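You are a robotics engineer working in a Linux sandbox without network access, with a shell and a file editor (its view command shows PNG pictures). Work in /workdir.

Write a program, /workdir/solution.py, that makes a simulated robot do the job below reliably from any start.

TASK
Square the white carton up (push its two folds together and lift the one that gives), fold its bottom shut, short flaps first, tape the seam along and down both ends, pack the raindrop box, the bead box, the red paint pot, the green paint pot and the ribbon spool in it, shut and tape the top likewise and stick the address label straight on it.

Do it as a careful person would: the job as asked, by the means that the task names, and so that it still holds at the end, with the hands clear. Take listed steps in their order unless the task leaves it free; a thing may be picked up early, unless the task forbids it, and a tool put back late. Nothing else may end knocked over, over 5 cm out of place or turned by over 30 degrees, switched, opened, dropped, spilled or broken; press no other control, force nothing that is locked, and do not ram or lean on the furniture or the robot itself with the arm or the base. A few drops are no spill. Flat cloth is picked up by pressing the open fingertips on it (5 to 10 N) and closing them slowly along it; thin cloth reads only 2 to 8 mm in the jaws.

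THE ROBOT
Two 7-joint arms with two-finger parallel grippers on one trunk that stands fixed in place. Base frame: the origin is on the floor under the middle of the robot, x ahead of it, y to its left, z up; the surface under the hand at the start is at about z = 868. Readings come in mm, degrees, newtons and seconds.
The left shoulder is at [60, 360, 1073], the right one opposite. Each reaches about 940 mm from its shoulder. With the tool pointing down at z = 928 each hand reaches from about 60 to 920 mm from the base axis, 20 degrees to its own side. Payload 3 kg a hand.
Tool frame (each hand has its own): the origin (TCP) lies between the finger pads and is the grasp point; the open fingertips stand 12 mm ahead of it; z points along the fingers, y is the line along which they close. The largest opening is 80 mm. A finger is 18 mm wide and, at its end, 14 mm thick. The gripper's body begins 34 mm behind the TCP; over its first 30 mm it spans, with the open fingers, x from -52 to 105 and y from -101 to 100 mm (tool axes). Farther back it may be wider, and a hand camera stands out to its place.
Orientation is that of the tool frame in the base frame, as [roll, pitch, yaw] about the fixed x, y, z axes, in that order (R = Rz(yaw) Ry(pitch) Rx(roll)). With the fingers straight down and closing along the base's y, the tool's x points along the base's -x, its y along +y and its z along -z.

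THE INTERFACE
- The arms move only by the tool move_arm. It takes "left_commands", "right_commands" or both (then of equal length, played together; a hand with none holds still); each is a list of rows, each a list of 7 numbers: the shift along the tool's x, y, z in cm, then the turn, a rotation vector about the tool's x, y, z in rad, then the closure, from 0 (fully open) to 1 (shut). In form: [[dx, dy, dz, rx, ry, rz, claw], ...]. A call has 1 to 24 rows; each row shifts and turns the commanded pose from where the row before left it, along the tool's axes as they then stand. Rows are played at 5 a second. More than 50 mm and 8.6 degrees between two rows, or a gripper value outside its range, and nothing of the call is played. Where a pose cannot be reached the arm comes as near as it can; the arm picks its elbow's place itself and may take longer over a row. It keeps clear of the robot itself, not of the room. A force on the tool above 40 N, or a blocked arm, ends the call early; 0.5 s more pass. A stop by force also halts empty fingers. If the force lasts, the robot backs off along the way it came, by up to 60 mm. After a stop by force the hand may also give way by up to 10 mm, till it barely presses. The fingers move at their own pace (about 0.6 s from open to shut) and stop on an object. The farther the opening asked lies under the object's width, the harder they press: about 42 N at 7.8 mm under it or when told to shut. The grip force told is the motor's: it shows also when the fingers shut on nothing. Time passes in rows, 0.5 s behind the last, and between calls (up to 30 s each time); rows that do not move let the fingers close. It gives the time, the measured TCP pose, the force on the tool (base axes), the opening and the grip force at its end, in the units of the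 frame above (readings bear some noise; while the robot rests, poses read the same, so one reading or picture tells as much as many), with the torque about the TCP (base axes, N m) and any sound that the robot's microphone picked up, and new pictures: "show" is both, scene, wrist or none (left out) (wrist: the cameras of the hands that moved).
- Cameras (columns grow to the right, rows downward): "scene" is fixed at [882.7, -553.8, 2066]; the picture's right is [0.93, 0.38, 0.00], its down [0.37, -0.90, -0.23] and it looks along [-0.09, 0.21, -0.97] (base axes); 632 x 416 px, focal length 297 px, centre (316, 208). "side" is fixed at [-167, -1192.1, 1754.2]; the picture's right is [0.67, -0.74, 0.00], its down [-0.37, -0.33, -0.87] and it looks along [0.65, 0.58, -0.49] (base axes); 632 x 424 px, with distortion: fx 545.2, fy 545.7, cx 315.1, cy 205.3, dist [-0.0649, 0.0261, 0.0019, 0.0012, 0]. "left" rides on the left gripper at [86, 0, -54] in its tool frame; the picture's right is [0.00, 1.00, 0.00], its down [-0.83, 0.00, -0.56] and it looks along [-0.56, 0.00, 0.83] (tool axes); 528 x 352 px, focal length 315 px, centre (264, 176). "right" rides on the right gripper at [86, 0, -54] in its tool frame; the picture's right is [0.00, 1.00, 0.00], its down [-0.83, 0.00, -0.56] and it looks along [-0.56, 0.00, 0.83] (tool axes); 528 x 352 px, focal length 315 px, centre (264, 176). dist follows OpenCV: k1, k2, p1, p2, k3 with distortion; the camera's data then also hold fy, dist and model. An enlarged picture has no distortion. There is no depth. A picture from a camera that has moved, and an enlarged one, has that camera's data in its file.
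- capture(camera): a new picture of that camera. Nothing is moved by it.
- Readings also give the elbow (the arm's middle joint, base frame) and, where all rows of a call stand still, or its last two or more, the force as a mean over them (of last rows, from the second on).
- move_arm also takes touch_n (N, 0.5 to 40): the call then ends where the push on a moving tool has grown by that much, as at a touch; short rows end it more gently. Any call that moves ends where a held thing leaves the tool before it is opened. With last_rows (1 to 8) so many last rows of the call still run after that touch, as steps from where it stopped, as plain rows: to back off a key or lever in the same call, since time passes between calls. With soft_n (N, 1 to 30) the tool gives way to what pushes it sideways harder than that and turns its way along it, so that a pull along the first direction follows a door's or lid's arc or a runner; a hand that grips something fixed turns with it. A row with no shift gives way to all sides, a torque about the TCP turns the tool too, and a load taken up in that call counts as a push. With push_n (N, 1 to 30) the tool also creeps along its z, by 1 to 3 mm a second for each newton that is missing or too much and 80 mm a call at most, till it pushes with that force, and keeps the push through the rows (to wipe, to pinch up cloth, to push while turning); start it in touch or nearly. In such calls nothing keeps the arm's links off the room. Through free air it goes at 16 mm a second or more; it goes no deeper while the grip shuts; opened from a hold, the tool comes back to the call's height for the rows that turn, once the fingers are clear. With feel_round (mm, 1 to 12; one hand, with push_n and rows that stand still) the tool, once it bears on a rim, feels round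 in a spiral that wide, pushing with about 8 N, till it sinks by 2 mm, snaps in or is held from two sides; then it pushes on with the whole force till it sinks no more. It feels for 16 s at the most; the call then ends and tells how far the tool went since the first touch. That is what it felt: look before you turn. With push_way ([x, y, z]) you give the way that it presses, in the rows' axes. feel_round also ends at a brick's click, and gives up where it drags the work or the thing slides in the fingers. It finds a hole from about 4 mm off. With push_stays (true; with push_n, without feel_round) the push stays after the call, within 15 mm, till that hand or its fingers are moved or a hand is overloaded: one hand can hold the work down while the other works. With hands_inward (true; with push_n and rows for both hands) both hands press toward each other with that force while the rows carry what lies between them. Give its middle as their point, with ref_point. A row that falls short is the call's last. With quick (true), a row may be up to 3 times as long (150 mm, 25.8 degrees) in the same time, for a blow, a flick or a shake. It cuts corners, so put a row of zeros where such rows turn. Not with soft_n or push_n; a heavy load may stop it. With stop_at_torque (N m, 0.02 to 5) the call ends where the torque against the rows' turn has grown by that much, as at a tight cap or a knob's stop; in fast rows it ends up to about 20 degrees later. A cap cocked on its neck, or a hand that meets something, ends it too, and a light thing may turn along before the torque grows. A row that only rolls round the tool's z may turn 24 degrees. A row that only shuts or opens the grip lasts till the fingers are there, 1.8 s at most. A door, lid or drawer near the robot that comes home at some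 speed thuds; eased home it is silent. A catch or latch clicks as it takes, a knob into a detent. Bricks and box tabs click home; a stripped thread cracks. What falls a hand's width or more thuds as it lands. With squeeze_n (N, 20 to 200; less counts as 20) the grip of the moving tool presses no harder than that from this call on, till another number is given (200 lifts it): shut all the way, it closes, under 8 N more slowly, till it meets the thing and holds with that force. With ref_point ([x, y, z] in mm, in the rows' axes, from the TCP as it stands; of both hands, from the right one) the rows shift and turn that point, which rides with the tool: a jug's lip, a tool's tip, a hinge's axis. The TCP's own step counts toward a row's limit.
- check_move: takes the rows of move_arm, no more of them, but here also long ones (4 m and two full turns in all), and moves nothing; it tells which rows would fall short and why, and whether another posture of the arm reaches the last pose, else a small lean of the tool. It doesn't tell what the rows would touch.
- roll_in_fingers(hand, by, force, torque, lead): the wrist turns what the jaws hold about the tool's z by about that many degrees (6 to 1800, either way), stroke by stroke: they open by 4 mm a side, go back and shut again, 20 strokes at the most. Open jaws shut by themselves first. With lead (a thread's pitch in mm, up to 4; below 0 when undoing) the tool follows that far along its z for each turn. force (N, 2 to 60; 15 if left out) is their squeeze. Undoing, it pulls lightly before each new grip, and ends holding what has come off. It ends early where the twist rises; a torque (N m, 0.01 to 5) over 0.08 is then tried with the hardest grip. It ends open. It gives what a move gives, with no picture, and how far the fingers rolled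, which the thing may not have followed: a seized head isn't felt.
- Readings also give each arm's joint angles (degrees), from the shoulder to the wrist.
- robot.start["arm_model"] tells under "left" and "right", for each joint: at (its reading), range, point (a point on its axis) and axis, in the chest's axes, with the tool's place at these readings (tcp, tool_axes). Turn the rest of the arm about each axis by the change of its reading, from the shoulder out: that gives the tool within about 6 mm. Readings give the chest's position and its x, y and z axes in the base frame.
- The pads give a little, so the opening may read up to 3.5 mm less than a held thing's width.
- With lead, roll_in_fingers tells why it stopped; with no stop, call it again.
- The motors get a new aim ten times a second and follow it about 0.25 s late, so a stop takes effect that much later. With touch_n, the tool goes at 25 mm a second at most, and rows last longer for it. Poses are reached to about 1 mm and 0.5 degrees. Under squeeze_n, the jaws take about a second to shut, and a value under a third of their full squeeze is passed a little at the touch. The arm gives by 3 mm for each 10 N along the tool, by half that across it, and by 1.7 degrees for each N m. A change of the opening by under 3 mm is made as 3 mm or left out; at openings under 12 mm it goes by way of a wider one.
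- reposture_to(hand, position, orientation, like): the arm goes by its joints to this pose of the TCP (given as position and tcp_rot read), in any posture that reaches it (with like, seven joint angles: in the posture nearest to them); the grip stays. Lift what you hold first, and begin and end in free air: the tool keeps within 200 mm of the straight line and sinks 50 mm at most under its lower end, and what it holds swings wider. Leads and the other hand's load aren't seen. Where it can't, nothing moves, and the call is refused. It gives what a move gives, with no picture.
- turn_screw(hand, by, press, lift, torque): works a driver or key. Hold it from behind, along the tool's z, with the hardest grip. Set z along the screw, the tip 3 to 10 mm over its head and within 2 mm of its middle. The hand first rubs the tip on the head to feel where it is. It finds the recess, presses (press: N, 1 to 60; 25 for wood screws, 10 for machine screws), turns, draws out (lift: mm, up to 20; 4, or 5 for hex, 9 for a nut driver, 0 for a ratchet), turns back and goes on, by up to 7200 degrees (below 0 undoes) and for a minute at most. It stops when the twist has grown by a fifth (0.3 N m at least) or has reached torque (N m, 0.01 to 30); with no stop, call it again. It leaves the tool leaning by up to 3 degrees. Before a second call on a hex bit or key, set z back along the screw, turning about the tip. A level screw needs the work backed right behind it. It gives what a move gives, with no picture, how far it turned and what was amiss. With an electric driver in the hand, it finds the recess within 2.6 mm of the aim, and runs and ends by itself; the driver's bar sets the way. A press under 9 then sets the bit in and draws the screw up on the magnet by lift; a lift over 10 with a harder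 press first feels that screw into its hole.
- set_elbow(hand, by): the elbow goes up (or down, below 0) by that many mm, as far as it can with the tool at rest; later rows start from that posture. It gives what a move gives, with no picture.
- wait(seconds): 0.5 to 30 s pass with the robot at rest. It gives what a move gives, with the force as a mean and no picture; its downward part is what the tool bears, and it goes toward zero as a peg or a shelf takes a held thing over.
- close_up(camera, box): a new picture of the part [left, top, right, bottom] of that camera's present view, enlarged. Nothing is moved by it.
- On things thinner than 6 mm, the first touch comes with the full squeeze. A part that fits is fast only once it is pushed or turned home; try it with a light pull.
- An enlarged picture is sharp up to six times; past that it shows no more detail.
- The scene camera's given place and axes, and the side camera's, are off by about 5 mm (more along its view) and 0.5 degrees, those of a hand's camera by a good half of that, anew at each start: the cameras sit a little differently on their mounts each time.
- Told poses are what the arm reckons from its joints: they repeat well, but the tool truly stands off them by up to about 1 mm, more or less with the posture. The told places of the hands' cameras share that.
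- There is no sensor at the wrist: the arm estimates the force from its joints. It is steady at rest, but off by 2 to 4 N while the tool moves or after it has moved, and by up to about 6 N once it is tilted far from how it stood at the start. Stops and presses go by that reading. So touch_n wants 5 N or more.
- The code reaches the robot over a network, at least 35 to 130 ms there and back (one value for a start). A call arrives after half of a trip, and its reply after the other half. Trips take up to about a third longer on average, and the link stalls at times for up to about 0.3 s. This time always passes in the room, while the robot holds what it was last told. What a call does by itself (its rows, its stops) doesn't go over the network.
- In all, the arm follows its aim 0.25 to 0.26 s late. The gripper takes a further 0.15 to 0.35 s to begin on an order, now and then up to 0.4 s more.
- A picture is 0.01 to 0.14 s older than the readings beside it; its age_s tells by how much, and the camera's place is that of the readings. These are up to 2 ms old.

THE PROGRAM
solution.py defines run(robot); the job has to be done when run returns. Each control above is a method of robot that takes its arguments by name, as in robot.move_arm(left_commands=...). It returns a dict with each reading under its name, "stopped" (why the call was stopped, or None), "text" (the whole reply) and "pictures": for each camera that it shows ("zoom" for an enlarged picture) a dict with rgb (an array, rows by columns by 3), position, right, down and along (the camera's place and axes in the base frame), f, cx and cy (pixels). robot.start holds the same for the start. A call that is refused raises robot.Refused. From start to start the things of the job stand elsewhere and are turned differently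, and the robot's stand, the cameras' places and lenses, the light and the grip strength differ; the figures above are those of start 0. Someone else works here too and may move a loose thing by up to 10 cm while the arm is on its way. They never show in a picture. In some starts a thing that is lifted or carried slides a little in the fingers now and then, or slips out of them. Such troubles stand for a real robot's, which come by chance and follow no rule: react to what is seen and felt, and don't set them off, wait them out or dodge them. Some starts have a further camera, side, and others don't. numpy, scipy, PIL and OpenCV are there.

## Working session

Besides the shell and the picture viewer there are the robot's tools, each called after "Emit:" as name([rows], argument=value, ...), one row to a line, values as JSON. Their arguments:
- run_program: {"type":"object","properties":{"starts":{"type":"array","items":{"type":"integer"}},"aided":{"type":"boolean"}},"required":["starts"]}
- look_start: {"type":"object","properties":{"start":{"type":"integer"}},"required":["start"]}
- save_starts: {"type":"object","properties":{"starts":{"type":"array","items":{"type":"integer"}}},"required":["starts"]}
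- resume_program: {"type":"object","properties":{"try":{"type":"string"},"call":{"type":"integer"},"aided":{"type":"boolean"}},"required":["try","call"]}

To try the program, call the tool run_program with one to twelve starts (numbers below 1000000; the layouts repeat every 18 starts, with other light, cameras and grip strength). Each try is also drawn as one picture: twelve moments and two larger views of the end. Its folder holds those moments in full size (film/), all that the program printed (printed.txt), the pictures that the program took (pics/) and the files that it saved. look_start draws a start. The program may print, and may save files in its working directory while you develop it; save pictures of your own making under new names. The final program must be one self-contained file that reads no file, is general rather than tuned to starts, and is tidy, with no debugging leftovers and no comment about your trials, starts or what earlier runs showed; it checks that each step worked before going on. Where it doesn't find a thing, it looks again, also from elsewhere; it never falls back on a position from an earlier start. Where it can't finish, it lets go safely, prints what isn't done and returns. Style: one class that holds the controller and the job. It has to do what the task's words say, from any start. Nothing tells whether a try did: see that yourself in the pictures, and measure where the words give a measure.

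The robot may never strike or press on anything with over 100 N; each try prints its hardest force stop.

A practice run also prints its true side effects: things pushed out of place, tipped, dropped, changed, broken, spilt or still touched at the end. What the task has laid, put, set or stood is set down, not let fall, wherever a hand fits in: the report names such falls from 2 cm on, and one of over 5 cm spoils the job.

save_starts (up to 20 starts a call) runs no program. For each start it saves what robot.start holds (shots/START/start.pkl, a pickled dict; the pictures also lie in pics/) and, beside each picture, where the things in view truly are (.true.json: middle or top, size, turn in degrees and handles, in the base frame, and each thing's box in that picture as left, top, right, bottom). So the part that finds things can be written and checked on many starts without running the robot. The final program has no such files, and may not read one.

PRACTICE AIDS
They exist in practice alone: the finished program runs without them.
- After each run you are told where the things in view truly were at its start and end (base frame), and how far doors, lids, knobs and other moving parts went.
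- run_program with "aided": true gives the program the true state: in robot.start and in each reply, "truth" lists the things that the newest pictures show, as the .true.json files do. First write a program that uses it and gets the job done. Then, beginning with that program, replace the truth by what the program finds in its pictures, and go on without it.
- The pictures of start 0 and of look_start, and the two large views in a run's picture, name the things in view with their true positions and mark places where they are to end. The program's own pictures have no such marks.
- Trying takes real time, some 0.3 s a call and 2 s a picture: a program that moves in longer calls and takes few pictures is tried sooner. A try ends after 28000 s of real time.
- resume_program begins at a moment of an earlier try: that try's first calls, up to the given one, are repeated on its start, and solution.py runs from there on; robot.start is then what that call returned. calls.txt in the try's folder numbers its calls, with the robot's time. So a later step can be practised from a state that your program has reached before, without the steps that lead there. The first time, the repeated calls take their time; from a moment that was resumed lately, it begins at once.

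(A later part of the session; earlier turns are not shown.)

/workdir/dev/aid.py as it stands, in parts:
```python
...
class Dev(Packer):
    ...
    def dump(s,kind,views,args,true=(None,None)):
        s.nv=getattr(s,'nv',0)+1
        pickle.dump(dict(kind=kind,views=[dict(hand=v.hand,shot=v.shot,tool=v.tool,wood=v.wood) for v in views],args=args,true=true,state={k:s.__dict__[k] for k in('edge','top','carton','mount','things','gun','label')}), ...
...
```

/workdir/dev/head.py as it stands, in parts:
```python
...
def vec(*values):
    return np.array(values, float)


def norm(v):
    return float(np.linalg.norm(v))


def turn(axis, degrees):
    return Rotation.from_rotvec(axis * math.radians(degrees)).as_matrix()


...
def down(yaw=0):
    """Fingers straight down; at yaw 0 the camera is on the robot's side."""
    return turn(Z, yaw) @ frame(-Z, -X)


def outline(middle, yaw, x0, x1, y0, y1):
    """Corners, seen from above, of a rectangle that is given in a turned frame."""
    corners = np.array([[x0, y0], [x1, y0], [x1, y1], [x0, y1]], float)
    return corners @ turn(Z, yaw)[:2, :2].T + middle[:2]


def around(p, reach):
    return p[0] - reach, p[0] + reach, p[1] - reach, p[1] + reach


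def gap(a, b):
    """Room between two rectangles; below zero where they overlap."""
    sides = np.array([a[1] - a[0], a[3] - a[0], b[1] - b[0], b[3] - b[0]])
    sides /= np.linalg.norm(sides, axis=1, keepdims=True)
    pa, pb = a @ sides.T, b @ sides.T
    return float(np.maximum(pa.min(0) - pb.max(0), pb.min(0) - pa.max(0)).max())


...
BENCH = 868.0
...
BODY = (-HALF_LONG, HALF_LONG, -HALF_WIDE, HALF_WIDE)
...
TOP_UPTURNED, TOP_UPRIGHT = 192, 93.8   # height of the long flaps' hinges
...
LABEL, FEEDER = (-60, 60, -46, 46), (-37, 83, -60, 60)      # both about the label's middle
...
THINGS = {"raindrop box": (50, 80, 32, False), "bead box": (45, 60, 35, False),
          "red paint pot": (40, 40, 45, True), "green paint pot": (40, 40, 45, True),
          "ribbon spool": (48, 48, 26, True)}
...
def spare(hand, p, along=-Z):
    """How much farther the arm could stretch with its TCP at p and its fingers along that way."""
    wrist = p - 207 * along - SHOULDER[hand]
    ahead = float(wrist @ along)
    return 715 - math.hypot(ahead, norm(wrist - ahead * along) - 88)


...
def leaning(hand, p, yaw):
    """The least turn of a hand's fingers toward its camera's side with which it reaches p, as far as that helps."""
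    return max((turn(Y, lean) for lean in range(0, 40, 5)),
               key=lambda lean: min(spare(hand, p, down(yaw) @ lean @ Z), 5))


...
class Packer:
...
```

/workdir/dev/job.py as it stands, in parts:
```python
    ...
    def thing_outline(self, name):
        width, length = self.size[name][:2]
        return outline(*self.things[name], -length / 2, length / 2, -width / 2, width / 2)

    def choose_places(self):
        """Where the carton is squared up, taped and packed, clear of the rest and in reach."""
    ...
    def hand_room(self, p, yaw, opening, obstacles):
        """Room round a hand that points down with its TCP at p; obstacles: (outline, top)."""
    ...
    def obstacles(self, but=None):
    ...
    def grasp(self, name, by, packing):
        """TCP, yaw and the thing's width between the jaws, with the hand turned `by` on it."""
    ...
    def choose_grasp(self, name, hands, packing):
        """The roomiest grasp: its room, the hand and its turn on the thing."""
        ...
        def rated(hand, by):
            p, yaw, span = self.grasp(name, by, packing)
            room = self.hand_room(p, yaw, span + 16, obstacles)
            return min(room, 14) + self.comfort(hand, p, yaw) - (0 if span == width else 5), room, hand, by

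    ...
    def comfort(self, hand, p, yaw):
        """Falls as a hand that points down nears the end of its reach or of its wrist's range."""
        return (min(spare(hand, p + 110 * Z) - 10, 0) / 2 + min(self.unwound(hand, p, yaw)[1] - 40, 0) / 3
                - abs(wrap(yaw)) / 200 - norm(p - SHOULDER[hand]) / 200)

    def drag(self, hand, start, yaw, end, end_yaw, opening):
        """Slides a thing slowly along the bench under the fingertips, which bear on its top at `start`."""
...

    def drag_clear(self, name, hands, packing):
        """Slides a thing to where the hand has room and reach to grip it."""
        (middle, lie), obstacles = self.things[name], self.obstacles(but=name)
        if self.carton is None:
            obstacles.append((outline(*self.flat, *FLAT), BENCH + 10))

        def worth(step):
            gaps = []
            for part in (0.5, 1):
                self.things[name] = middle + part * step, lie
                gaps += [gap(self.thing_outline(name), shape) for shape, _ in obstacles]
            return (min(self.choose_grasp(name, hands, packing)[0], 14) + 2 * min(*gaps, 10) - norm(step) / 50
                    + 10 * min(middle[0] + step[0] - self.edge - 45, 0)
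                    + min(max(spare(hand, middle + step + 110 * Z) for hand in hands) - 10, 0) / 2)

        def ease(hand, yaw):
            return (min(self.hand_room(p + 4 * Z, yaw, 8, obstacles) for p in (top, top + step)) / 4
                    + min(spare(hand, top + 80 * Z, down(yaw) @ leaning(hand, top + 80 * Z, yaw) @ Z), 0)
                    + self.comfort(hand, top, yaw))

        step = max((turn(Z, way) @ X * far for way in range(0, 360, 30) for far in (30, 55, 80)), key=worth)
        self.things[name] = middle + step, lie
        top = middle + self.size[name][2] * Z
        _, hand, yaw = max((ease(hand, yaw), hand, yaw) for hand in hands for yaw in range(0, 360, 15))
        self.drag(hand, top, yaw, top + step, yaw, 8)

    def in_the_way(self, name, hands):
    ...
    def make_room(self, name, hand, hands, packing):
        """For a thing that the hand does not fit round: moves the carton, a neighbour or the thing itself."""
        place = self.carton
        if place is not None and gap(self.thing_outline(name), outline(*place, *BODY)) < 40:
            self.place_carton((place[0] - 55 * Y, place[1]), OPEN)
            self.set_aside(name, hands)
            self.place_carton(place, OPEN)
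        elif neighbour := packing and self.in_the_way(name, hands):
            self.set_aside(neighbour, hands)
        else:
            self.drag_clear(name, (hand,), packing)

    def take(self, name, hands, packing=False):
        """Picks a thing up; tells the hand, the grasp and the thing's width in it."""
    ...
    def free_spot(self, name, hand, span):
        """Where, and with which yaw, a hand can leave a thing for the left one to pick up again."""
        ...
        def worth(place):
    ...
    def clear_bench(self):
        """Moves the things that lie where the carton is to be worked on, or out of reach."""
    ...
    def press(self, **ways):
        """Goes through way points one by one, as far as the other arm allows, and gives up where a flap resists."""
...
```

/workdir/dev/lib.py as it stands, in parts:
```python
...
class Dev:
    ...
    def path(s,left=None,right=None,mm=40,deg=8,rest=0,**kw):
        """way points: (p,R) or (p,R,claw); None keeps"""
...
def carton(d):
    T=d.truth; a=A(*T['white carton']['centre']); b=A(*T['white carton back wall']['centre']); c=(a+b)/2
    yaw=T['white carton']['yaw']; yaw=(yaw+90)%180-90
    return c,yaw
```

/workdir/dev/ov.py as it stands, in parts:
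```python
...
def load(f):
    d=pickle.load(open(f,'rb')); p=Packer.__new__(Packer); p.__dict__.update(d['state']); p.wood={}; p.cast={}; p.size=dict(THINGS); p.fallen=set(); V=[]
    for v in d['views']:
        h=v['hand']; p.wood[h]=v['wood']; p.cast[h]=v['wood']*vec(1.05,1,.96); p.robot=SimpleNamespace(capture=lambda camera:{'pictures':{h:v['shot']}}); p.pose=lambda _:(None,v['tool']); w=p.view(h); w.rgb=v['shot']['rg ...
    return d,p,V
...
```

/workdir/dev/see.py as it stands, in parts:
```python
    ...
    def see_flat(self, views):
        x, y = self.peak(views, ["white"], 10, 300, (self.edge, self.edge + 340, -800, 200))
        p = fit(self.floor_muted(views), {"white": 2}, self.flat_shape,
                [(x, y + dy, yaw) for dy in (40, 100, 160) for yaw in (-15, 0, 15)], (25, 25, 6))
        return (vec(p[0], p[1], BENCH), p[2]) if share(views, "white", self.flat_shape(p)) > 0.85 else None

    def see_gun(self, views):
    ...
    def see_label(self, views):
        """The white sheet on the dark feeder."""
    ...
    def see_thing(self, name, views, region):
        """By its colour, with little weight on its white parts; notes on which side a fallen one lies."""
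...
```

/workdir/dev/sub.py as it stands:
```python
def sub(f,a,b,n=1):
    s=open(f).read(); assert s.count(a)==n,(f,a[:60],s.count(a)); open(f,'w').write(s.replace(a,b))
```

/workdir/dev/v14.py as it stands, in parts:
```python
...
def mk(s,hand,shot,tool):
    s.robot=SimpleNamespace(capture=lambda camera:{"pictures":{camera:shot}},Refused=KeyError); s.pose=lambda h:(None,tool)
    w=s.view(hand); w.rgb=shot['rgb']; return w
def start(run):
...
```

View /workdir/pics/s.png

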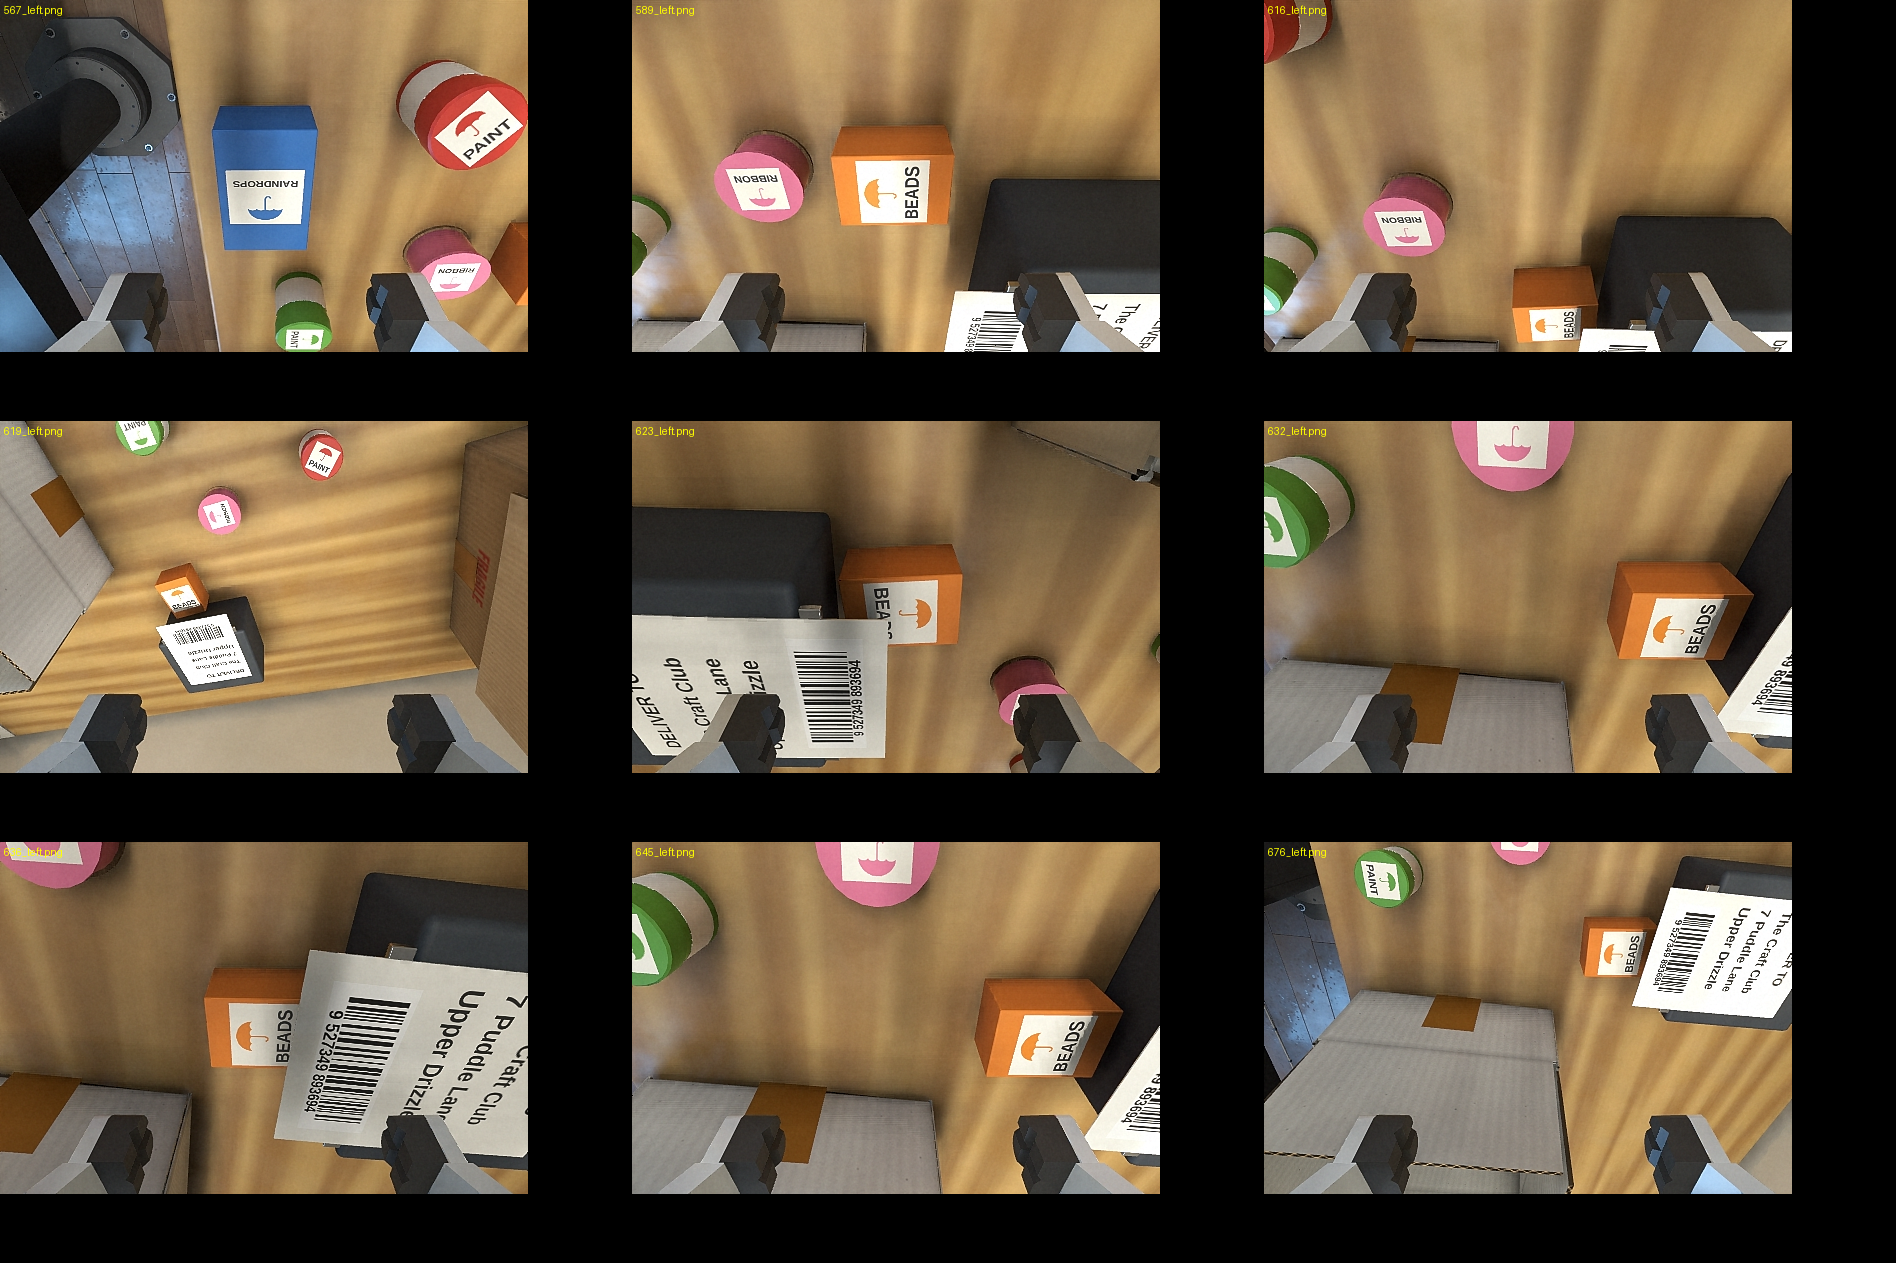

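```bash
cd /workdir/dev; mkdir -p bak/s136; cp head.py job.py job2.py see.py bak/s136/; cat > e31.py <<'E'
from sub import sub
sub('job.py', '''        def ease(hand, yaw):
            return (min(self.hand_room(p + 4 * Z, yaw, 8, obstacles) for p in (top, top + step)) / 4
                    + min(spare(hand, top + 80 * Z, down(yaw) @ leaning(hand, top + 80 * Z, yaw) @ Z), 0)
                    + self.comfort(hand, top, yaw))

        step = max((turn(Z, way) @ X * far for way in range(0, 360, 30) for far in (30, 55, 80)), key=worth)
        self.things[name] = middle + step, lie
        top = middle + self.size[name][2] * Z
        _, hand, yaw = max((ease(hand, yaw), hand, yaw) for hand in hands for yaw in range(0, 360, 15))
        self.drag(hand, top, yaw, top + step, yaw, 8)
''', '''        def ease(press):
            """The fingertips bear on the top's middle unless there is no room there, as under the label."""
            hand, yaw, top = press
            room = min(self.hand_room(p + 8 * Z, yaw, 8, obstacles) for p in (top, top + step))
            reach = spare(hand, top + 80 * Z, down(yaw) @ leaning(hand, top + 80 * Z, yaw) @ Z)
            return (room / 4 + min(room - 6, 0) * 0.75 + 4 * min(reach, 0)
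                    + self.comfort(hand, top, yaw) - norm((top - middle)[:2]) / 3)

        step = max((turn(Z, way) @ X * far for way in range(0, 360, 30) for far in (30, 55, 80)), key=worth)
        self.things[name] = middle + step, lie
        width, length, height, _ = self.size[name]
        spots = [0 * X] + [part * turn(Z, way) @ X for way in range(0, 360, 45) for part in (0.5, 1)]
        tops = [middle + turn(Z, lie) @ (spot * (length / 2 - 4, width / 2 - 4, 0)) + height * Z for spot in spots]
        hand, yaw, top = max(itertools.product(hands, range(0, 360, 15), tops), key=ease)
        self.drag(hand, top, yaw, top + step, yaw, 8)
''')
E
python3 e31.py; cat off.py; cat b.sh; cat tdrag.py; cat body5.txt; cat final.py
```

```text
# offline access to dumped views
import pickle,glob,sys,numpy as np
from types import SimpleNamespace
exec(''.join(open('/workdir/dev/'+f).read() for f in ('head.py','job.py','job2.py','see.py')))
from PIL import Image
np.set_printoptions(precision=2,suppress=True,linewidth=170)
def load(f):
    d=pickle.load(open(f,'rb')); s=Packer.__new__(Packer); s.__dict__.update(d['state']); s.size=dict(THINGS); s.fallen=set(); s.wood={}; s.cast={}; V=[]
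    for v in d['views']:
        s.wood[v['hand']]=v['wood']; s.cast[v['hand']]=v['wood']*vec(1.05,1,.96); s.robot=SimpleNamespace(capture=lambda camera,v=v:{'pictures':{camera:v['shot']}}); s.pose=lambda h,v=v:(None,v['tool'])
        w=s.view(v['hand']); w.rgb=v['shot']['rgb']; V.append(w)
    s.views=V; return s,V,d
import sys
src=''.join(open(f).read() for f in ('head.py','job.py','job2.py','see.py'))
src+='''

def run(robot):
    me = Packer(robot)
'''+open(sys.argv[1]).read()
open('../solution.py','w').write(src)
    me.carton, me.top, me.sag = (vec(555.92, -232.6, BENCH), 11.58), TOP_UPRIGHT, 0.94
    plain = robot.move_arm

    def logged(**arguments):
        r = plain(**arguments)
        print(r["right_joint angles"], r["right_ft_force"], r["right_ft_torque"], r["right_elbow"], r["stopped"], r.get("heard"))
        return r

    me.robot = SimpleNamespace(move_arm=logged, wait=robot.wait, capture=robot.capture, Refused=robot.Refused,
                               reposture_to=robot.reposture_to)
    print(robot.start["right_joint angles"], robot.start["right_ft_force"])
    z = me.pose("right")[0][2] - me.roller_at(-HALF_LONG + 10, 0, 84)[0][2]
    print(z, me.pose("right")[0], me.roller_at(-HALF_LONG + 10, z, 84)[0])
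    me.aim["right"] = me.roller_at(-HALF_LONG + 10, z - 2.5, 84)[:2]
    me.opening["right"] = 0
    near = -ON_END
    def rest():
        me.roll_over_edge(z + 3.5)
        robot.capture(camera="scene")
        me.roll_on_end(-1, -16, -TAPE_END, 27)
        me.must(mm=6, deg=4, right=[me.roller_at(near - 4, -TAPE_END, 30), me.roller_at(near - 5, -TAPE_END, 50)])
    me.attempt(rest)
    robot.capture(camera="scene")
    robot.capture(camera="right")
    robot.capture(camera="side")
# builds the final single file
import py_compile, ast, re
src=''.join(open(f).read() for f in ('head.py','job.py','job2.py','see.py'))
src+='\n\ndef run(robot):\n    Packer(robot).work()\n'
open('../solution.py','w').write(src); py_compile.compile('../solution.py',doraise=True)
for i,l in enumerate(src.splitlines(),1):
    if len(l)>120: print('long',i,len(l))
tree=ast.parse(src)
names=[n.name for n in ast.walk(tree) if isinstance(n,ast.FunctionDef)]
names+=[t.id for n in tree.body if isinstance(n,ast.Assign) for tt in n.targets for t in ast.walk(tt) if isinstance(t,ast.Name)]
for n in names:
    if len(re.findall(r'\b'+n+r'\b',src))<2 and n not in('run','__init__'): print('unused',n)
for f in ast.walk(tree):
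    if isinstance(f,ast.FunctionDef):
        st={n.id for n in ast.walk(f) if isinstance(n,ast.Name) and isinstance(n.ctx,ast.Store)}|{a.arg for a in f.args.args}
        ld={n.id for n in ast.walk(f) if isinstance(n,ast.Name) and isinstance(n.ctx,ast.Load)}
        if st-ld-{'_','self'}: print('unused in',f.name,st-ld-{'_','self'})
print(len(src.splitlines()),'lines')cat: b.sh: No such file or directory
```

```bash
cd /workdir/dev; cat > v25.py <<'E'
from v14 import *
import time
old={}; exec(''.join(open('/workdir/dev/bak/s136/'+f).read() for f in ('head.py','job.py','job2.py','see.py')),old)
s,P,names,V=start('136_start13021')
s.flat, s.gun, s.label = s.see_flat(V), s.see_gun(V), s.see_label(V); s.choose_places()
print(s.edge,s.label,s.packing,s.left_end)
s.carton=s.packing; s.top=TOP_UPRIGHT
base={'bead box':(vec(741,82,BENCH),5),'red paint pot':(vec(608,285,BENCH),0),'green paint pot':(vec(545,125,BENCH),0),'ribbon spool':(vec(645,167,BENCH),0)}
print(s.see_thing('bead box',[mk(s,*P['636_left'])],around(vec(741,82),120)), s.see_thing('bead box',[mk(s,*P['623_left'])],around(vec(741,82),120)))
def trial(name,place,things=base):
    out=[]
    for f in (old['Packer'].drag_clear,Packer.drag_clear):
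        s.things=dict(things); s.things[name]=place; ob=s.obstacles(but=name)
        def drag(hand,a,yaw,b,yaw2,op): out.append(f"off {np.round((a-place[0])[:2])} yaw {yaw} step {np.round((b-a)[:2])} room {s.hand_room(a+11*Z,yaw,8,ob):.0f}")
        s.drag=drag; t=time.time(); f(s,name,('left',),True); out.append(f'{time.time()-t:.1f}s')
    print(name,place[0][:2],place[1],' | '.join(out))
trial('bead box',(vec(741,82,BENCH),5))
trial('bead box',(vec(719,172,BENCH),0))
trial('bead box',(vec(748,100,BENCH),90))
b2={k:v for k,v in base.items() if k!='bead box'}
trial('raindrop box',(vec(746,100,BENCH),90),b2)
trial('raindrop box',(vec(731,100,BENCH),0),b2)
trial('ribbon spool',(vec(747,100,BENCH),0),b2)
trial('red paint pot',(vec(751,100,BENCH),0),b2)
trial('red paint pot',(vec(740,100,BENCH),0),b2)
trial('ribbon spool',(vec(830,186,BENCH),0),b2)
trial('raindrop box',(vec(881,190,BENCH),0),b2)
trial('bead box',(vec(800,15,BENCH),0),b2)
trial('ribbon spool',(vec(810,14,BENCH),0),b2)
E
python3 v25.py
```

```text
474.0 (array([811.85, 102.1 , 943.  ]), np.float64(0.3592889926497135)) (array([ 586., -115.,  868.]), 88.25) 426.0
(array([742.41,  80.51, 868.  ]), np.float64(5.146142161594894)) (array([741.49,  83.34, 868.  ]), np.float64(5.352745634197317))
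bead box [741.  82.] 5 off [0. 0.] yaw 0 step [-80.   0.] room -0 | 0.1s | off [-2. 18.] yaw 0 step [-80.   0.] room 1 | 0.9s
bead box [719. 172.] 0 off [0. 0.] yaw 330 step [ 0. 30.] room 29 | 0.1s | off [0. 0.] yaw 330 step [ 0. 30.] room 29 | 0.9s
bead box [748. 100.] 90 off [0. 0.] yaw 0 step [-48.  28.] room -7 | 0.2s | off [-18.   0.] yaw 0 step [-48.  28.] room 11 | 0.9s
raindrop box [746. 100.] 90 off [0. 0.] yaw 195 step [-69. -40.] room -26 | 0.1s | off [-15.  25.] yaw 330 step [-69. -40.] room -13 | 0.9s
raindrop box [731. 100.] 0 off [0. 0.] yaw 180 step [-80.   0.] room 1 | 0.1s | off [-13.   7.] yaw 0 step [-80.   0.] room 6 | 1.0s
ribbon spool [747. 100.] 0 off [0. 0.] yaw 0 step [-69.  40.] room -15 | 1.4s | off [-20.   0.] yaw 180 step [-69.  40.] room 5 | 2.3s
red paint pot [751. 100.] 0 off [0. 0.] yaw 0 step [-80.   0.] room -10 | 1.2s | off [-11.  11.] yaw 0 step [-80.   0.] room 1 | 1.9s
red paint pot [740. 100.] 0 off [0. 0.] yaw 0 step [-40.  69.] room 1 | 1.1s | off [-8.  0.] yaw 0 step [-40.  69.] room 9 | 1.8s
ribbon spool [830. 186.] 0 off [0. 0.] yaw 270 step [ 0. 55.] room 3 | 1.3s | off [-7.  7.] yaw 90 step [ 0. 55.] room 10 | 2.1s
raindrop box [881. 190.] 0 off [0. 0.] yaw 210 step [-40.  69.] room -18 | 0.1s | off [-25.  15.] yaw 90 step [-40.  69.] room 22 | 0.9s
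bead box [800.  15.] 0 off [0. 0.] yaw 225 step [ 15. -26.] room -2 | 0.1s | off [-26.   0.] yaw 240 step [ 15. -26.] room 5 | 0.9s
ribbon spool [810.  14.] 0 off [0. 0.] yaw 210 step [-28. -48.] room -49 | 1.4s | off [-14. -14.] yaw 225 step [-28. -48.] room -11 | 2.1s
```

```bash
cd /workdir/dev; cp bak/s136/job.py job.py; cat > e31.py <<'E'
from sub import sub
sub('job.py', '''    def drag_clear(self, name, hands, packing):
        """Slides a thing to where the hand has room and reach to grip it."""
''', '''    def presses(self, name, hands, obstacles):
        """The best ways to bear on a thing's top, off its middle where the hand has no room, as under the label."""
        (middle, lie), (width, length, height, _) = self.things[name], self.size[name]
        spots = [0 * X] + [part * turn(Z, way) @ X for way in range(0, 360, 45) for part in (0.5, 1)]
        found = []
        for hand, yaw, spot in itertools.product(hands, range(0, 360, 15), spots):
            off = turn(Z, lie) @ (spot * (length / 2 - 4, width / 2 - 4, 0))
            top = middle + off + height * Z
            room = self.hand_room(top + 8 * Z, yaw, 8, obstacles)
            reach = spare(hand, top + 80 * Z, down(yaw) @ leaning(hand, top + 80 * Z, yaw) @ Z)
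            ease = min(room, 30) / 4 + 2 * min(room - 6, 0) + 6 * min(reach, 0) + self.comfort(hand, top, yaw)
            found.append(SimpleNamespace(ease=ease - norm(off) / 3, hand=hand, yaw=yaw, top=top))
        return sorted(found, key=lambda press: -press.ease)[:60]

    def drag_clear(self, name, hands, packing):
        """Slides a thing to where the hand has room and reach to grip it."""
''')
sub('job.py', '''        def ease(hand, yaw):
            return (min(self.hand_room(p + 4 * Z, yaw, 8, obstacles) for p in (top, top + step)) / 4
                    + min(spare(hand, top + 80 * Z, down(yaw) @ leaning(hand, top + 80 * Z, yaw) @ Z), 0)
                    + self.comfort(hand, top, yaw))

        step = max((turn(Z, way) @ X * far for way in range(0, 360, 30) for far in (30, 55, 80)), key=worth)
        self.things[name] = middle + step, lie
        top = middle + self.size[name][2] * Z
        _, hand, yaw = max((ease(hand, yaw), hand, yaw) for hand in hands for yaw in range(0, 360, 15))
        self.drag(hand, top, yaw, top + step, yaw, 8)
''', '''        def rated(choice):
            press, (value, step) = choice
            return value + press.ease + min(self.hand_room(press.top + step + 8 * Z, press.yaw, 8, obstacles) - 8, 0)

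        presses = self.presses(name, hands, obstacles)
        steps = [turn(Z, way) @ X * far for way in range(0, 360, 30) for far in (30, 55, 80)]
        press, (_, step) = max(itertools.product(presses, [(worth(step), step) for step in steps]), key=rated)
        self.things[name] = middle + step, lie
        self.drag(press.hand, press.top, press.yaw, press.top + step, press.yaw, 8)
''')
E
python3 e31.py; sed -i 's/room {s.hand_room(a+11\*Z,yaw,8,ob):.0f}/room {s.hand_room(a+11*Z,yaw,8,ob):.0f},{s.hand_room(b+11*Z,yaw,8,ob):.0f} reach {spare(hand,a+80*Z,down(yaw)@leaning(hand,a+80*Z,yaw)@Z):.0f} lean {np.degrees(np.arcsin(leaning(hand,a+80*Z,yaw)[0,2])):.0f}/' v25.py; python3 v25.py
```

```text
474.0 (array([811.85, 102.1 , 943.  ]), np.float64(0.3592889926497135)) (array([ 586., -115.,  868.]), 88.25) 426.0
(array([742.41,  80.51, 868.  ]), np.float64(5.146142161594894)) (array([741.49,  83.34, 868.  ]), np.float64(5.352745634197317))
bead box [741.  82.] 5 off [0. 0.] yaw 0 step [-80.   0.] room -0,-21 reach 57 lean 0 | 0.2s | off [-19.  11.] yaw 0 step [-80.   0.] room 8,-10 reach 79 lean 0 | 2.4s
bead box [719. 172.] 0 off [0. 0.] yaw 330 step [ 0. 30.] room 29,44 reach 106 lean 0 | 0.1s | off [0. 0.] yaw 330 step [ 0. 30.] room 29,44 reach 106 lean 0 | 2.3s
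bead box [748. 100.] 90 off [0. 0.] yaw 0 step [-48.  28.] room -7,26 reach 57 lean 0 | 0.1s | off [-18.   0.] yaw 0 step [-48.  28.] room 11,25 reach 74 lean 0 | 2.4s
raindrop box [746. 100.] 90 off [0. 0.] yaw 195 step [-69. -40.] room -26,-20 reach 59 lean 0 | 0.2s | off [-21.   0.] yaw 0 step [-40.  69.] room 7,47 reach 79 lean 0 | 2.5s
raindrop box [731. 100.] 0 off [0. 0.] yaw 180 step [-80.   0.] room 1,-3 reach 73 lean 0 | 0.2s | off [-25.  15.] yaw 0 step [-80.   0.] room 13,11 reach 102 lean 0 | 2.5s
ribbon spool [747. 100.] 0 off [0. 0.] yaw 0 step [-69.  40.] room -15,38 reach 59 lean 0 | 1.4s | off [-20.   0.] yaw 180 step [-69.  40.] room 5,37 reach 78 lean 0 | 3.8s
red paint pot [751. 100.] 0 off [0. 0.] yaw 0 step [-80.   0.] room -10,-3 reach 52 lean 0 | 1.1s | off [-16.   0.] yaw 0 step [-48.  28.] room 6,25 reach 67 lean 0 | 3.0s
red paint pot [740. 100.] 0 off [0. 0.] yaw 0 step [-40.  69.] room 1,41 reach 63 lean 0 | 1.2s | off [-8.  0.] yaw 0 step [-40.  69.] room 9,49 reach 70 lean 0 | 3.2s
ribbon spool [830. 186.] 0 off [0. 0.] yaw 270 step [ 0. 55.] room 3,58 reach 5 lean 0 | 1.4s | off [-7.  7.] yaw 90 step [ 0. 55.] room 10,65 reach 14 lean 0 | 3.7s
raindrop box [881. 190.] 0 off [0. 0.] yaw 210 step [-40.  69.] room -18,-1 reach 9 lean 20 | 0.2s | off [-25.  15.] yaw 90 step [-40.  69.] room 22,90 reach 3 lean 35 | 2.5s
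bead box [800.  15.] 0 off [0. 0.] yaw 225 step [ 15. -26.] room -2,24 reach 6 lean 25 | 0.2s | off [-26.   0.] yaw 240 step [ 15. -26.] room 5,18 reach 5 lean 30 | 2.2s
ribbon spool [810.  14.] 0 off [0. 0.] yaw 210 step [-28. -48.] room -49,-2 reach 10 lean 20 | 1.2s | off [-14. -14.] yaw 225 step [-15. -26.] room -11,9 reach 7 lean 30 | 3.7s
```

```bash
cd /workdir/dev; cat > v26.py <<'E'
# planning-only trial of take() with a thing moved at random
from v14 import *
import time,os,copy
which=sys.argv[1]; seed=int(sys.argv[2]); N=int(sys.argv[3])
if which=='old':
    old={}; exec(''.join(open('/workdir/dev/bak/s136/'+f).read() for f in ('head.py','job.py','job2.py','see.py')),old); Base=old['Packer']; St=old['Stuck']
else: Base=Packer; St=Stuck
if not os.path.exists('scenes.pkl'):
    S=[]
    for r in sorted(glob.glob('/workdir/runs/136_*')):
        s,P,names,V=start(r.split('/')[-1])
        s.flat, s.gun, s.label = s.see_flat(V), s.see_gun(V), s.see_label(V); s.choose_places()
        s.things={n:s.see_thing(n,V,(s.edge,s.edge+450,-330,s.left_end)) for n in THINGS}
        S.append({k:getattr(s,k) for k in('edge','left_end','flat','gun','label','things','station','packing','squaring')})
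    pickle.dump(S,open('scenes.pkl','wb'))
S=pickle.load(open('scenes.pkl','rb'))
class M(Base):
    def __init__(s,d):
        s.__dict__.update(copy.deepcopy(d)); s.size=dict(THINGS); s.fallen=set(); s.carton=None; s.log=[]; s.true=dict(s.things)
    def park(s,*a): pass
    def travel(s,*a): return True
    def move(s,**a): return True
    def view(s,h): return None
    def see_thing(s,name,v,r): s.cur=name; return s.true[name]
    def find_thing(s,name,h): s.things[name]=s.true[name]
    def descend(s,*a): return True
    def jaws(s,*a): pass
    def rise(s,*a): pass
    def holds(s,*a): return True
    def place_carton(s,place,f): s.carton=place; s.log.append('carton')
    def set_aside(s,name,hands):
        hand,p,_,span=s.take(name,hands); spot,yaw=s.free_spot(name,hand,span)
        s.things[name]=s.true[name]=spot,yaw+(0 if span==s.size[name][0] else 90); s.log.append('aside '+name[:4])
    def drag(s,hand,a,yaw,b,y2,op):
        name=s.cur; ob=s.obstacles(but=name); lean=leaning(hand,a+80*Z,yaw)
        r=s.hand_room(a+10*Z,yaw,8,ob); reach=spare(hand,a+10*Z,down(yaw)@lean@Z)
        if (r<1 and lean[0,2]<0.2) or reach<-10: s.log.append(f'blocked({r:.0f},{reach:.0f})'); return
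        k=next((k for k in np.arange(0.1,1.01,0.1) if s.hand_room(a+k*(b-a)+10*Z,yaw,8,ob)<min(-2,r-2)),1)
        s.true[name]=s.true[name][0]+k*(b-a),s.true[name][1]; s.log.append('drag' if k>0.99 else f'drag{k:.1f}')
rng=np.random.default_rng(seed); bad=0; cache={}
for i in range(N):
    k=rng.integers(len(S))
    if k not in cache:
        m=M(S[k]); m.clear_bench(); cache[k]=m
    m=copy.deepcopy(cache[k]); m.log=[]; m.carton=m.packing
    order=list(THINGS); j=rng.integers(5); name=order[j]
    for n in order[:j]: del m.things[n]
    for _ in range(2000):
        a=rng.uniform(0,360); p=m.label[0]*(1,1,0)+turn(Z,a)@X*rng.uniform(50,130)+BENCH*Z; lie=0 if THINGS[name][3] else m.things[name][1]
        m.things[name]=p,lie; o=m.thing_outline(name); g=gap(o,outline(*m.label,*FEEDER))
        if 0<g<30 and p[0]<m.label[0][0]+30 and p[1]>m.label[0][1]-70 and gap(o,outline(*m.carton,*BODY))>2 and all(gap(o,m.thing_outline(n))>2 for n in m.things if n!=name): break
    m.true[name]=p,lie; ok=True
    try:
        for t in range(2):
            try: m.take(name,('left',),True); break
            except St:
                if t: raise
    except St: ok=False; bad+=1
    except RecursionError: ok=False; bad+=1
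    print(i,k,name[:6],np.round(p[:2]),round(lie),'label',np.round(m.label[0][:2]),'OK ' if ok else 'BAD',m.log[:6],len(m.log),flush=True)
print(which,'bad',bad,'of',N)
E
timeout 500 python3 v26.py old 1 0 > /dev/null; (timeout 900 python3 v26.py old 1 40 > /tmp/old.txt 2>&1 &) ; timeout 330 python3 v26.py new 1 40 > /tmp/new.txt 2>&1; cat /tmp/new.txt; grep -c OK /tmp/old.txt; grep -c BAD /tmp/old.txt
```

```text
0 5 red pa [728. 153.] 0 label [807. 103.] OK  ['drag'] 1
1 1 raindr [707. 128.] 90 label [761.  29.] OK  ['drag'] 1
2 1 bead b [753. 138.] 70 label [761.  29.] OK  ['drag'] 1
3 0 bead b [790.  31.] -6 label [860.  49.] BAD ['blocked(-10,28)', 'blocked(-10,28)', 'blocked(-10,28)', 'blocked(-10,28)', 'blocked(-10,28)', 'blocked(-10,28)'] 10
4 8 raindr [704. -48.] 90 label [790. -33.] OK  ['carton', 'carton', 'drag', 'drag', 'aside rain', 'carton'] 8
5 4 raindr [732.  47.] 0 label [710. -51.] OK  ['drag'] 1
6 10 ribbon [715. -36.] 0 label [801. -81.] OK  ['carton', 'drag', 'aside ribb', 'carton'] 4
7 10 raindr [796.  30.] 37 label [801. -81.] OK  ['drag'] 1
8 2 green  [690. -48.] 0 label [756. -53.] OK  ['carton', 'drag0.1', 'drag', 'aside gree', 'carton'] 5
9 3 raindr [825. 219.] -90 label [812. 102.] OK  [] 0
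10 7 bead b [741. 227.] -13 label [806. 149.] OK  ['drag'] 1
11 7 bead b [734. 233.] -13 label [806. 149.] OK  ['drag'] 1
12 4 raindr [726.  42.] 0 label [710. -51.] OK  ['drag', 'drag'] 2
13 1 bead b [664.  11.] 70 label [761.  29.] OK  ['drag0.5', 'drag'] 2
14 6 raindr [785.  27.] -90 label [869.  47.] BAD ['blocked(-6,20)', 'blocked(-6,20)', 'blocked(-6,20)', 'blocked(-6,20)', 'blocked(-6,20)', 'blocked(-6,20)'] 10
15 11 ribbon [694. 256.] 0 label [758. 154.] OK  [] 0
16 5 red pa [723. 103.] 0 label [807. 103.] OK  [] 0
17 9 red pa [701. 153.] 0 label [772.  91.] OK  [] 0
18 6 green  [873. 136.] 0 label [869.  47.] OK  ['drag'] 1
19 4 red pa [736.  58.] 0 label [710. -51.] OK  [] 0
20 10 bead b [722. -74.] 0 label [801. -81.] OK  ['carton', 'carton', 'drag', 'aside bead', 'carton', 'aside bead'] 7
21 5 green  [731. 173.] 0 label [807. 103.] OK  [] 0
22 11 bead b [678. 165.] -56 label [758. 154.] OK  ['drag'] 1
23 3 green  [750. 143.] 0 label [812. 102.] OK  ['drag'] 1
24 1 ribbon [733. 151.] 0 label [761.  29.] OK  [] 0
25 8 ribbon [749.  51.] 0 label [790. -33.] OK  ['drag'] 1
26 2 red pa [681.  50.] 0 label [756. -53.] OK  [] 0
27 11 raindr [666. 207.] 0 label [758. 154.] OK  ['drag'] 1
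28 3 bead b [741.  96.] 5 label [812. 102.] OK  ['drag', 'drag'] 2
29 8 bead b [760.  91.] -18 label [790. -33.] OK  [] 0
30 4 bead b [697.  48.] 0 label [710. -51.] OK  ['drag'] 1
31 4 ribbon [648.   9.] 0 label [710. -51.] OK  ['drag'] 1
32 4 ribbon [648. -17.] 0 label [710. -51.] BAD ['blocked(-3,123)', 'blocked(-3,123)', 'blocked(-3,123)', 'blocked(-3,123)', 'blocked(-3,123)', 'blocked(-3,123)'] 10
33 3 raindr [785. 211.] -90 label [812. 102.] OK  [] 0
34 3 raindr [734.  86.] -90 label [812. 102.] OK  ['drag', 'drag'] 2
35 4 ribbon [735.  40.] 0 label [710. -51.] OK  ['drag'] 1
36 9 green  [723. 186.] 0 label [772.  91.] OK  [] 0
37 5 bead b [733. 151.] 57 label [807. 103.] OK  ['drag'] 1
38 5 red pa [725. 145.] 0 label [807. 103.] OK  ['drag'] 1
39 2 red pa [ 683. -105.] 0 label [756. -53.] OK  ['carton', 'carton', 'drag', 'aside red ', 'carton', 'aside red '] 7
new bad 3 of 40
24
16
```

```bash
cd /workdir/dev; cat > e32.py <<'E'
from sub import sub
sub('job.py','''2 * min(room - 6, 0) + 6''','''2 * min(room - 9, 0) + 6''')
sub('job.py','''SimpleNamespace(ease=ease - norm(off) / 3, hand=hand, yaw=yaw, top=top)''','''SimpleNamespace(ease=ease - norm(off) / 3, room=room, hand=hand, yaw=yaw, top=top)''')
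sub('job.py','''        place = self.carton
        if place is not None and gap(self.thing_outline(name), outline(*place, *BODY)) < 40:
''','''        place = self.carton
        apart = math.inf if place is None else gap(self.thing_outline(name), outline(*place, *BODY))
        if apart < 40 or apart < 95 and self.presses(name, (hand,), self.obstacles(but=name))[0].room < 3:
''')
E
python3 e32.py; (timeout 500 python3 v26.py new 2 60 > /tmp/new2.txt 2>&1 &) ; timeout 500 python3 v26.py new 1 60 > /tmp/new.txt 2>&1; sleep 20; grep -h -E "BAD|bad|carton" /tmp/new.txt /tmp/new2.txt
```

```text
3 0 bead b [790.  31.] -6 label [860.  49.] BAD ['blocked(-10,28)', 'blocked(-10,28)', 'blocked(-10,28)', 'blocked(-10,28)', 'blocked(-10,28)', 'blocked(-10,28)'] 10
4 8 raindr [704. -48.] 90 label [790. -33.] OK  ['carton', 'carton', 'drag', 'drag', 'aside rain', 'carton'] 8
6 10 ribbon [715. -36.] 0 label [801. -81.] OK  ['carton', 'drag', 'aside ribb', 'carton'] 4
8 2 green  [690. -48.] 0 label [756. -53.] OK  ['carton', 'drag0.1', 'drag', 'aside gree', 'carton'] 5
14 6 raindr [785.  27.] -90 label [869.  47.] BAD ['blocked(-6,20)', 'blocked(-6,20)', 'blocked(-6,20)', 'blocked(-6,20)', 'blocked(-6,20)', 'blocked(-6,20)'] 10
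20 10 bead b [722. -74.] 0 label [801. -81.] OK  ['carton', 'carton', 'drag', 'aside bead', 'carton', 'aside bead'] 7
32 4 ribbon [648. -17.] 0 label [710. -51.] OK  ['carton', 'drag', 'aside ribb', 'carton'] 4
39 2 red pa [ 683. -105.] 0 label [756. -53.] OK  ['carton', 'carton', 'drag', 'aside red ', 'carton', 'aside red '] 7
40 2 red pa [ 672. -120.] 0 label [756. -53.] OK  ['carton', 'carton', 'aside red ', 'carton', 'aside red ', 'carton'] 6
45 2 raindr [651.  -8.] 0 label [756. -53.] OK  ['carton', 'drag', 'aside rain', 'carton'] 4
46 0 bead b [782.  58.] -6 label [860.  49.] OK  ['carton', 'carton', 'drag', 'aside bead', 'carton', 'aside bead'] 7
55 2 raindr [653. -34.] 0 label [756. -53.] OK  ['carton', 'drag', 'aside rain', 'carton'] 4
new bad 2 of 60
1 5 raindr [719.  39.] 0 label [807. 103.] OK  ['carton', 'drag', 'aside rain', 'carton', 'drag'] 5
3 2 red pa [690. -63.] 0 label [756. -53.] OK  ['carton', 'drag0.2', 'drag', 'aside red ', 'carton'] 5
4 3 raindr [746.  40.] -90 label [812. 102.] OK  ['carton', 'drag', 'drag', 'aside rain', 'carton'] 5
5 5 ribbon [740.  42.] 0 label [807. 103.] OK  ['carton', 'drag', 'aside ribb', 'carton'] 4
9 9 bead b [669.  48.] 55 label [772.  91.] OK  ['carton', 'drag', 'aside bead', 'carton'] 4
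12 6 raindr [784.  -6.] -90 label [869.  47.] BAD ['blocked(-7,22)', 'blocked(-7,22)', 'blocked(-7,22)', 'blocked(-7,22)', 'blocked(-7,22)', 'blocked(-7,22)'] 10
15 2 bead b [680. -37.] 45 label [756. -53.] OK  ['carton', 'carton', 'drag', 'aside bead', 'carton', 'aside bead'] 7
20 6 red pa [778.  94.] 0 label [869.  47.] OK  ['carton', 'aside red ', 'carton'] 3
26 0 raindr [783.  86.] 0 label [860.  49.] OK  ['carton', 'drag0.3', 'drag', 'aside rain', 'carton', 'drag'] 6
28 0 raindr [776. 118.] 0 label [860.  49.] OK  ['carton', 'drag', 'aside rain', 'carton', 'drag'] 5
33 0 green  [802.  17.] 0 label [860.  49.] BAD ['blocked(-2,14)', 'blocked(-2,14)', 'blocked(-2,14)', 'blocked(-2,14)', 'blocked(-2,14)', 'blocked(-2,14)'] 10
```

```bash
cd /workdir/dev; cat > v27.py <<'E'
import sys; sys.argv=['x','new','1','0']
exec(open('v26.py').read())
for k,name,p,lie in((0,'bead box',(790,31),-6),(6,'raindrop box',(785,27),-90),(6,'raindrop box',(784,-6),-90),(0,'green paint pot',(802,17),0)):
    m=M(S[k]); m.carton=m.packing; m.things={name:(vec(*p,BENCH),lie)}
    room,hand,by=m.choose_grasp(name,('left',),True); g=m.grasp(name,by,True)
    pr=m.presses(name,('left',),m.obstacles(but=name))[0]
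    print(m.carton,m.label,'apart',gap(m.thing_outline(name),outline(*m.carton,*BODY)),'room',room,'spare',spare('left',g[0]+60*Z),pr)
    m.carton=m.carton[0]-55*Y,m.carton[1]; print('   ',m.presses(name,('left',),m.obstacles(but=name))[0])
    m.carton=m.carton[0]-55*Y,m.carton[1]; print('   ',m.presses(name,('left',),m.obstacles(but=name))[0])
E
python3 v27.py
```

```text
new bad 0 of 0
(array([632., -55., 868.]), 90) (array([859.89,  49.41, 943.  ]), np.float64(0.07801847808340315)) apart 22.312452715429572 room -49.39615072002823 spare -8.01739927549022 namespace(ease=-55.191056910897, room=-9.958338028161279, hand='left', yaw=180, top=array([781.54,  38.47, 903.  ]))
    namespace(ease=-52.92597450233025, room=-10.00929972703534, hand='left', yaw=15, top=array([773.08,  45.93, 903.  ]))
    namespace(ease=-11.193528964103997, room=8.642430720424954, hand='left', yaw=0, top=array([764.14,  33.72, 903.  ]))
(array([632., -55., 868.]), 90) (array([869.23,  47.03, 943.  ]), np.float64(11.004354623212677)) apart 24.5 room -51.5 spare -7.337002679231546 namespace(ease=-47.245577897485816, room=-6.5, hand='left', yaw=180, top=array([785.,  27., 900.]))
    namespace(ease=-37.56093318866537, room=-1.1773565014084397, hand='left', yaw=195, top=array([785.,  45., 900.]))
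    namespace(ease=-10.18070593030419, room=8.5, hand='left', yaw=0, top=array([764.,  27., 900.]))
(array([632., -55., 868.]), 90) (array([869.23,  47.03, 943.  ]), np.float64(11.004354623212677)) apart 23.5 room -52.5 spare -7.736366169970665 namespace(ease=-56.14710181525962, room=-7.5, hand='left', yaw=180, top=array([784.,  -6., 900.]))
    namespace(ease=-50.10165082005864, room=-2.439611575038498, hand='left', yaw=195, top=array([791.42,   6.73, 900.  ]))
    namespace(ease=-15.544315544958037, room=9.955844122715675, hand='left', yaw=0, top=array([769.15,  19.46, 900.  ]))
(array([632., -55., 868.]), 90) (array([859.89,  49.41, 943.  ]), np.float64(0.07801847808340315)) apart 46.5 room -22.173437308096595 spare -20.996629252244702 namespace(ease=-45.6416337531391, room=-1.8093217189415327, hand='left', yaw=180, top=array([790.69,  28.31, 913.  ]))
    namespace(ease=-45.6416337531391, room=-1.8093217189415327, hand='left', yaw=180, top=array([790.69,  28.31, 913.  ]))
    namespace(ease=-35.31069923600008, room=2.892371075616893, hand='left', yaw=180, top=array([786.,  17., 913.]))
```

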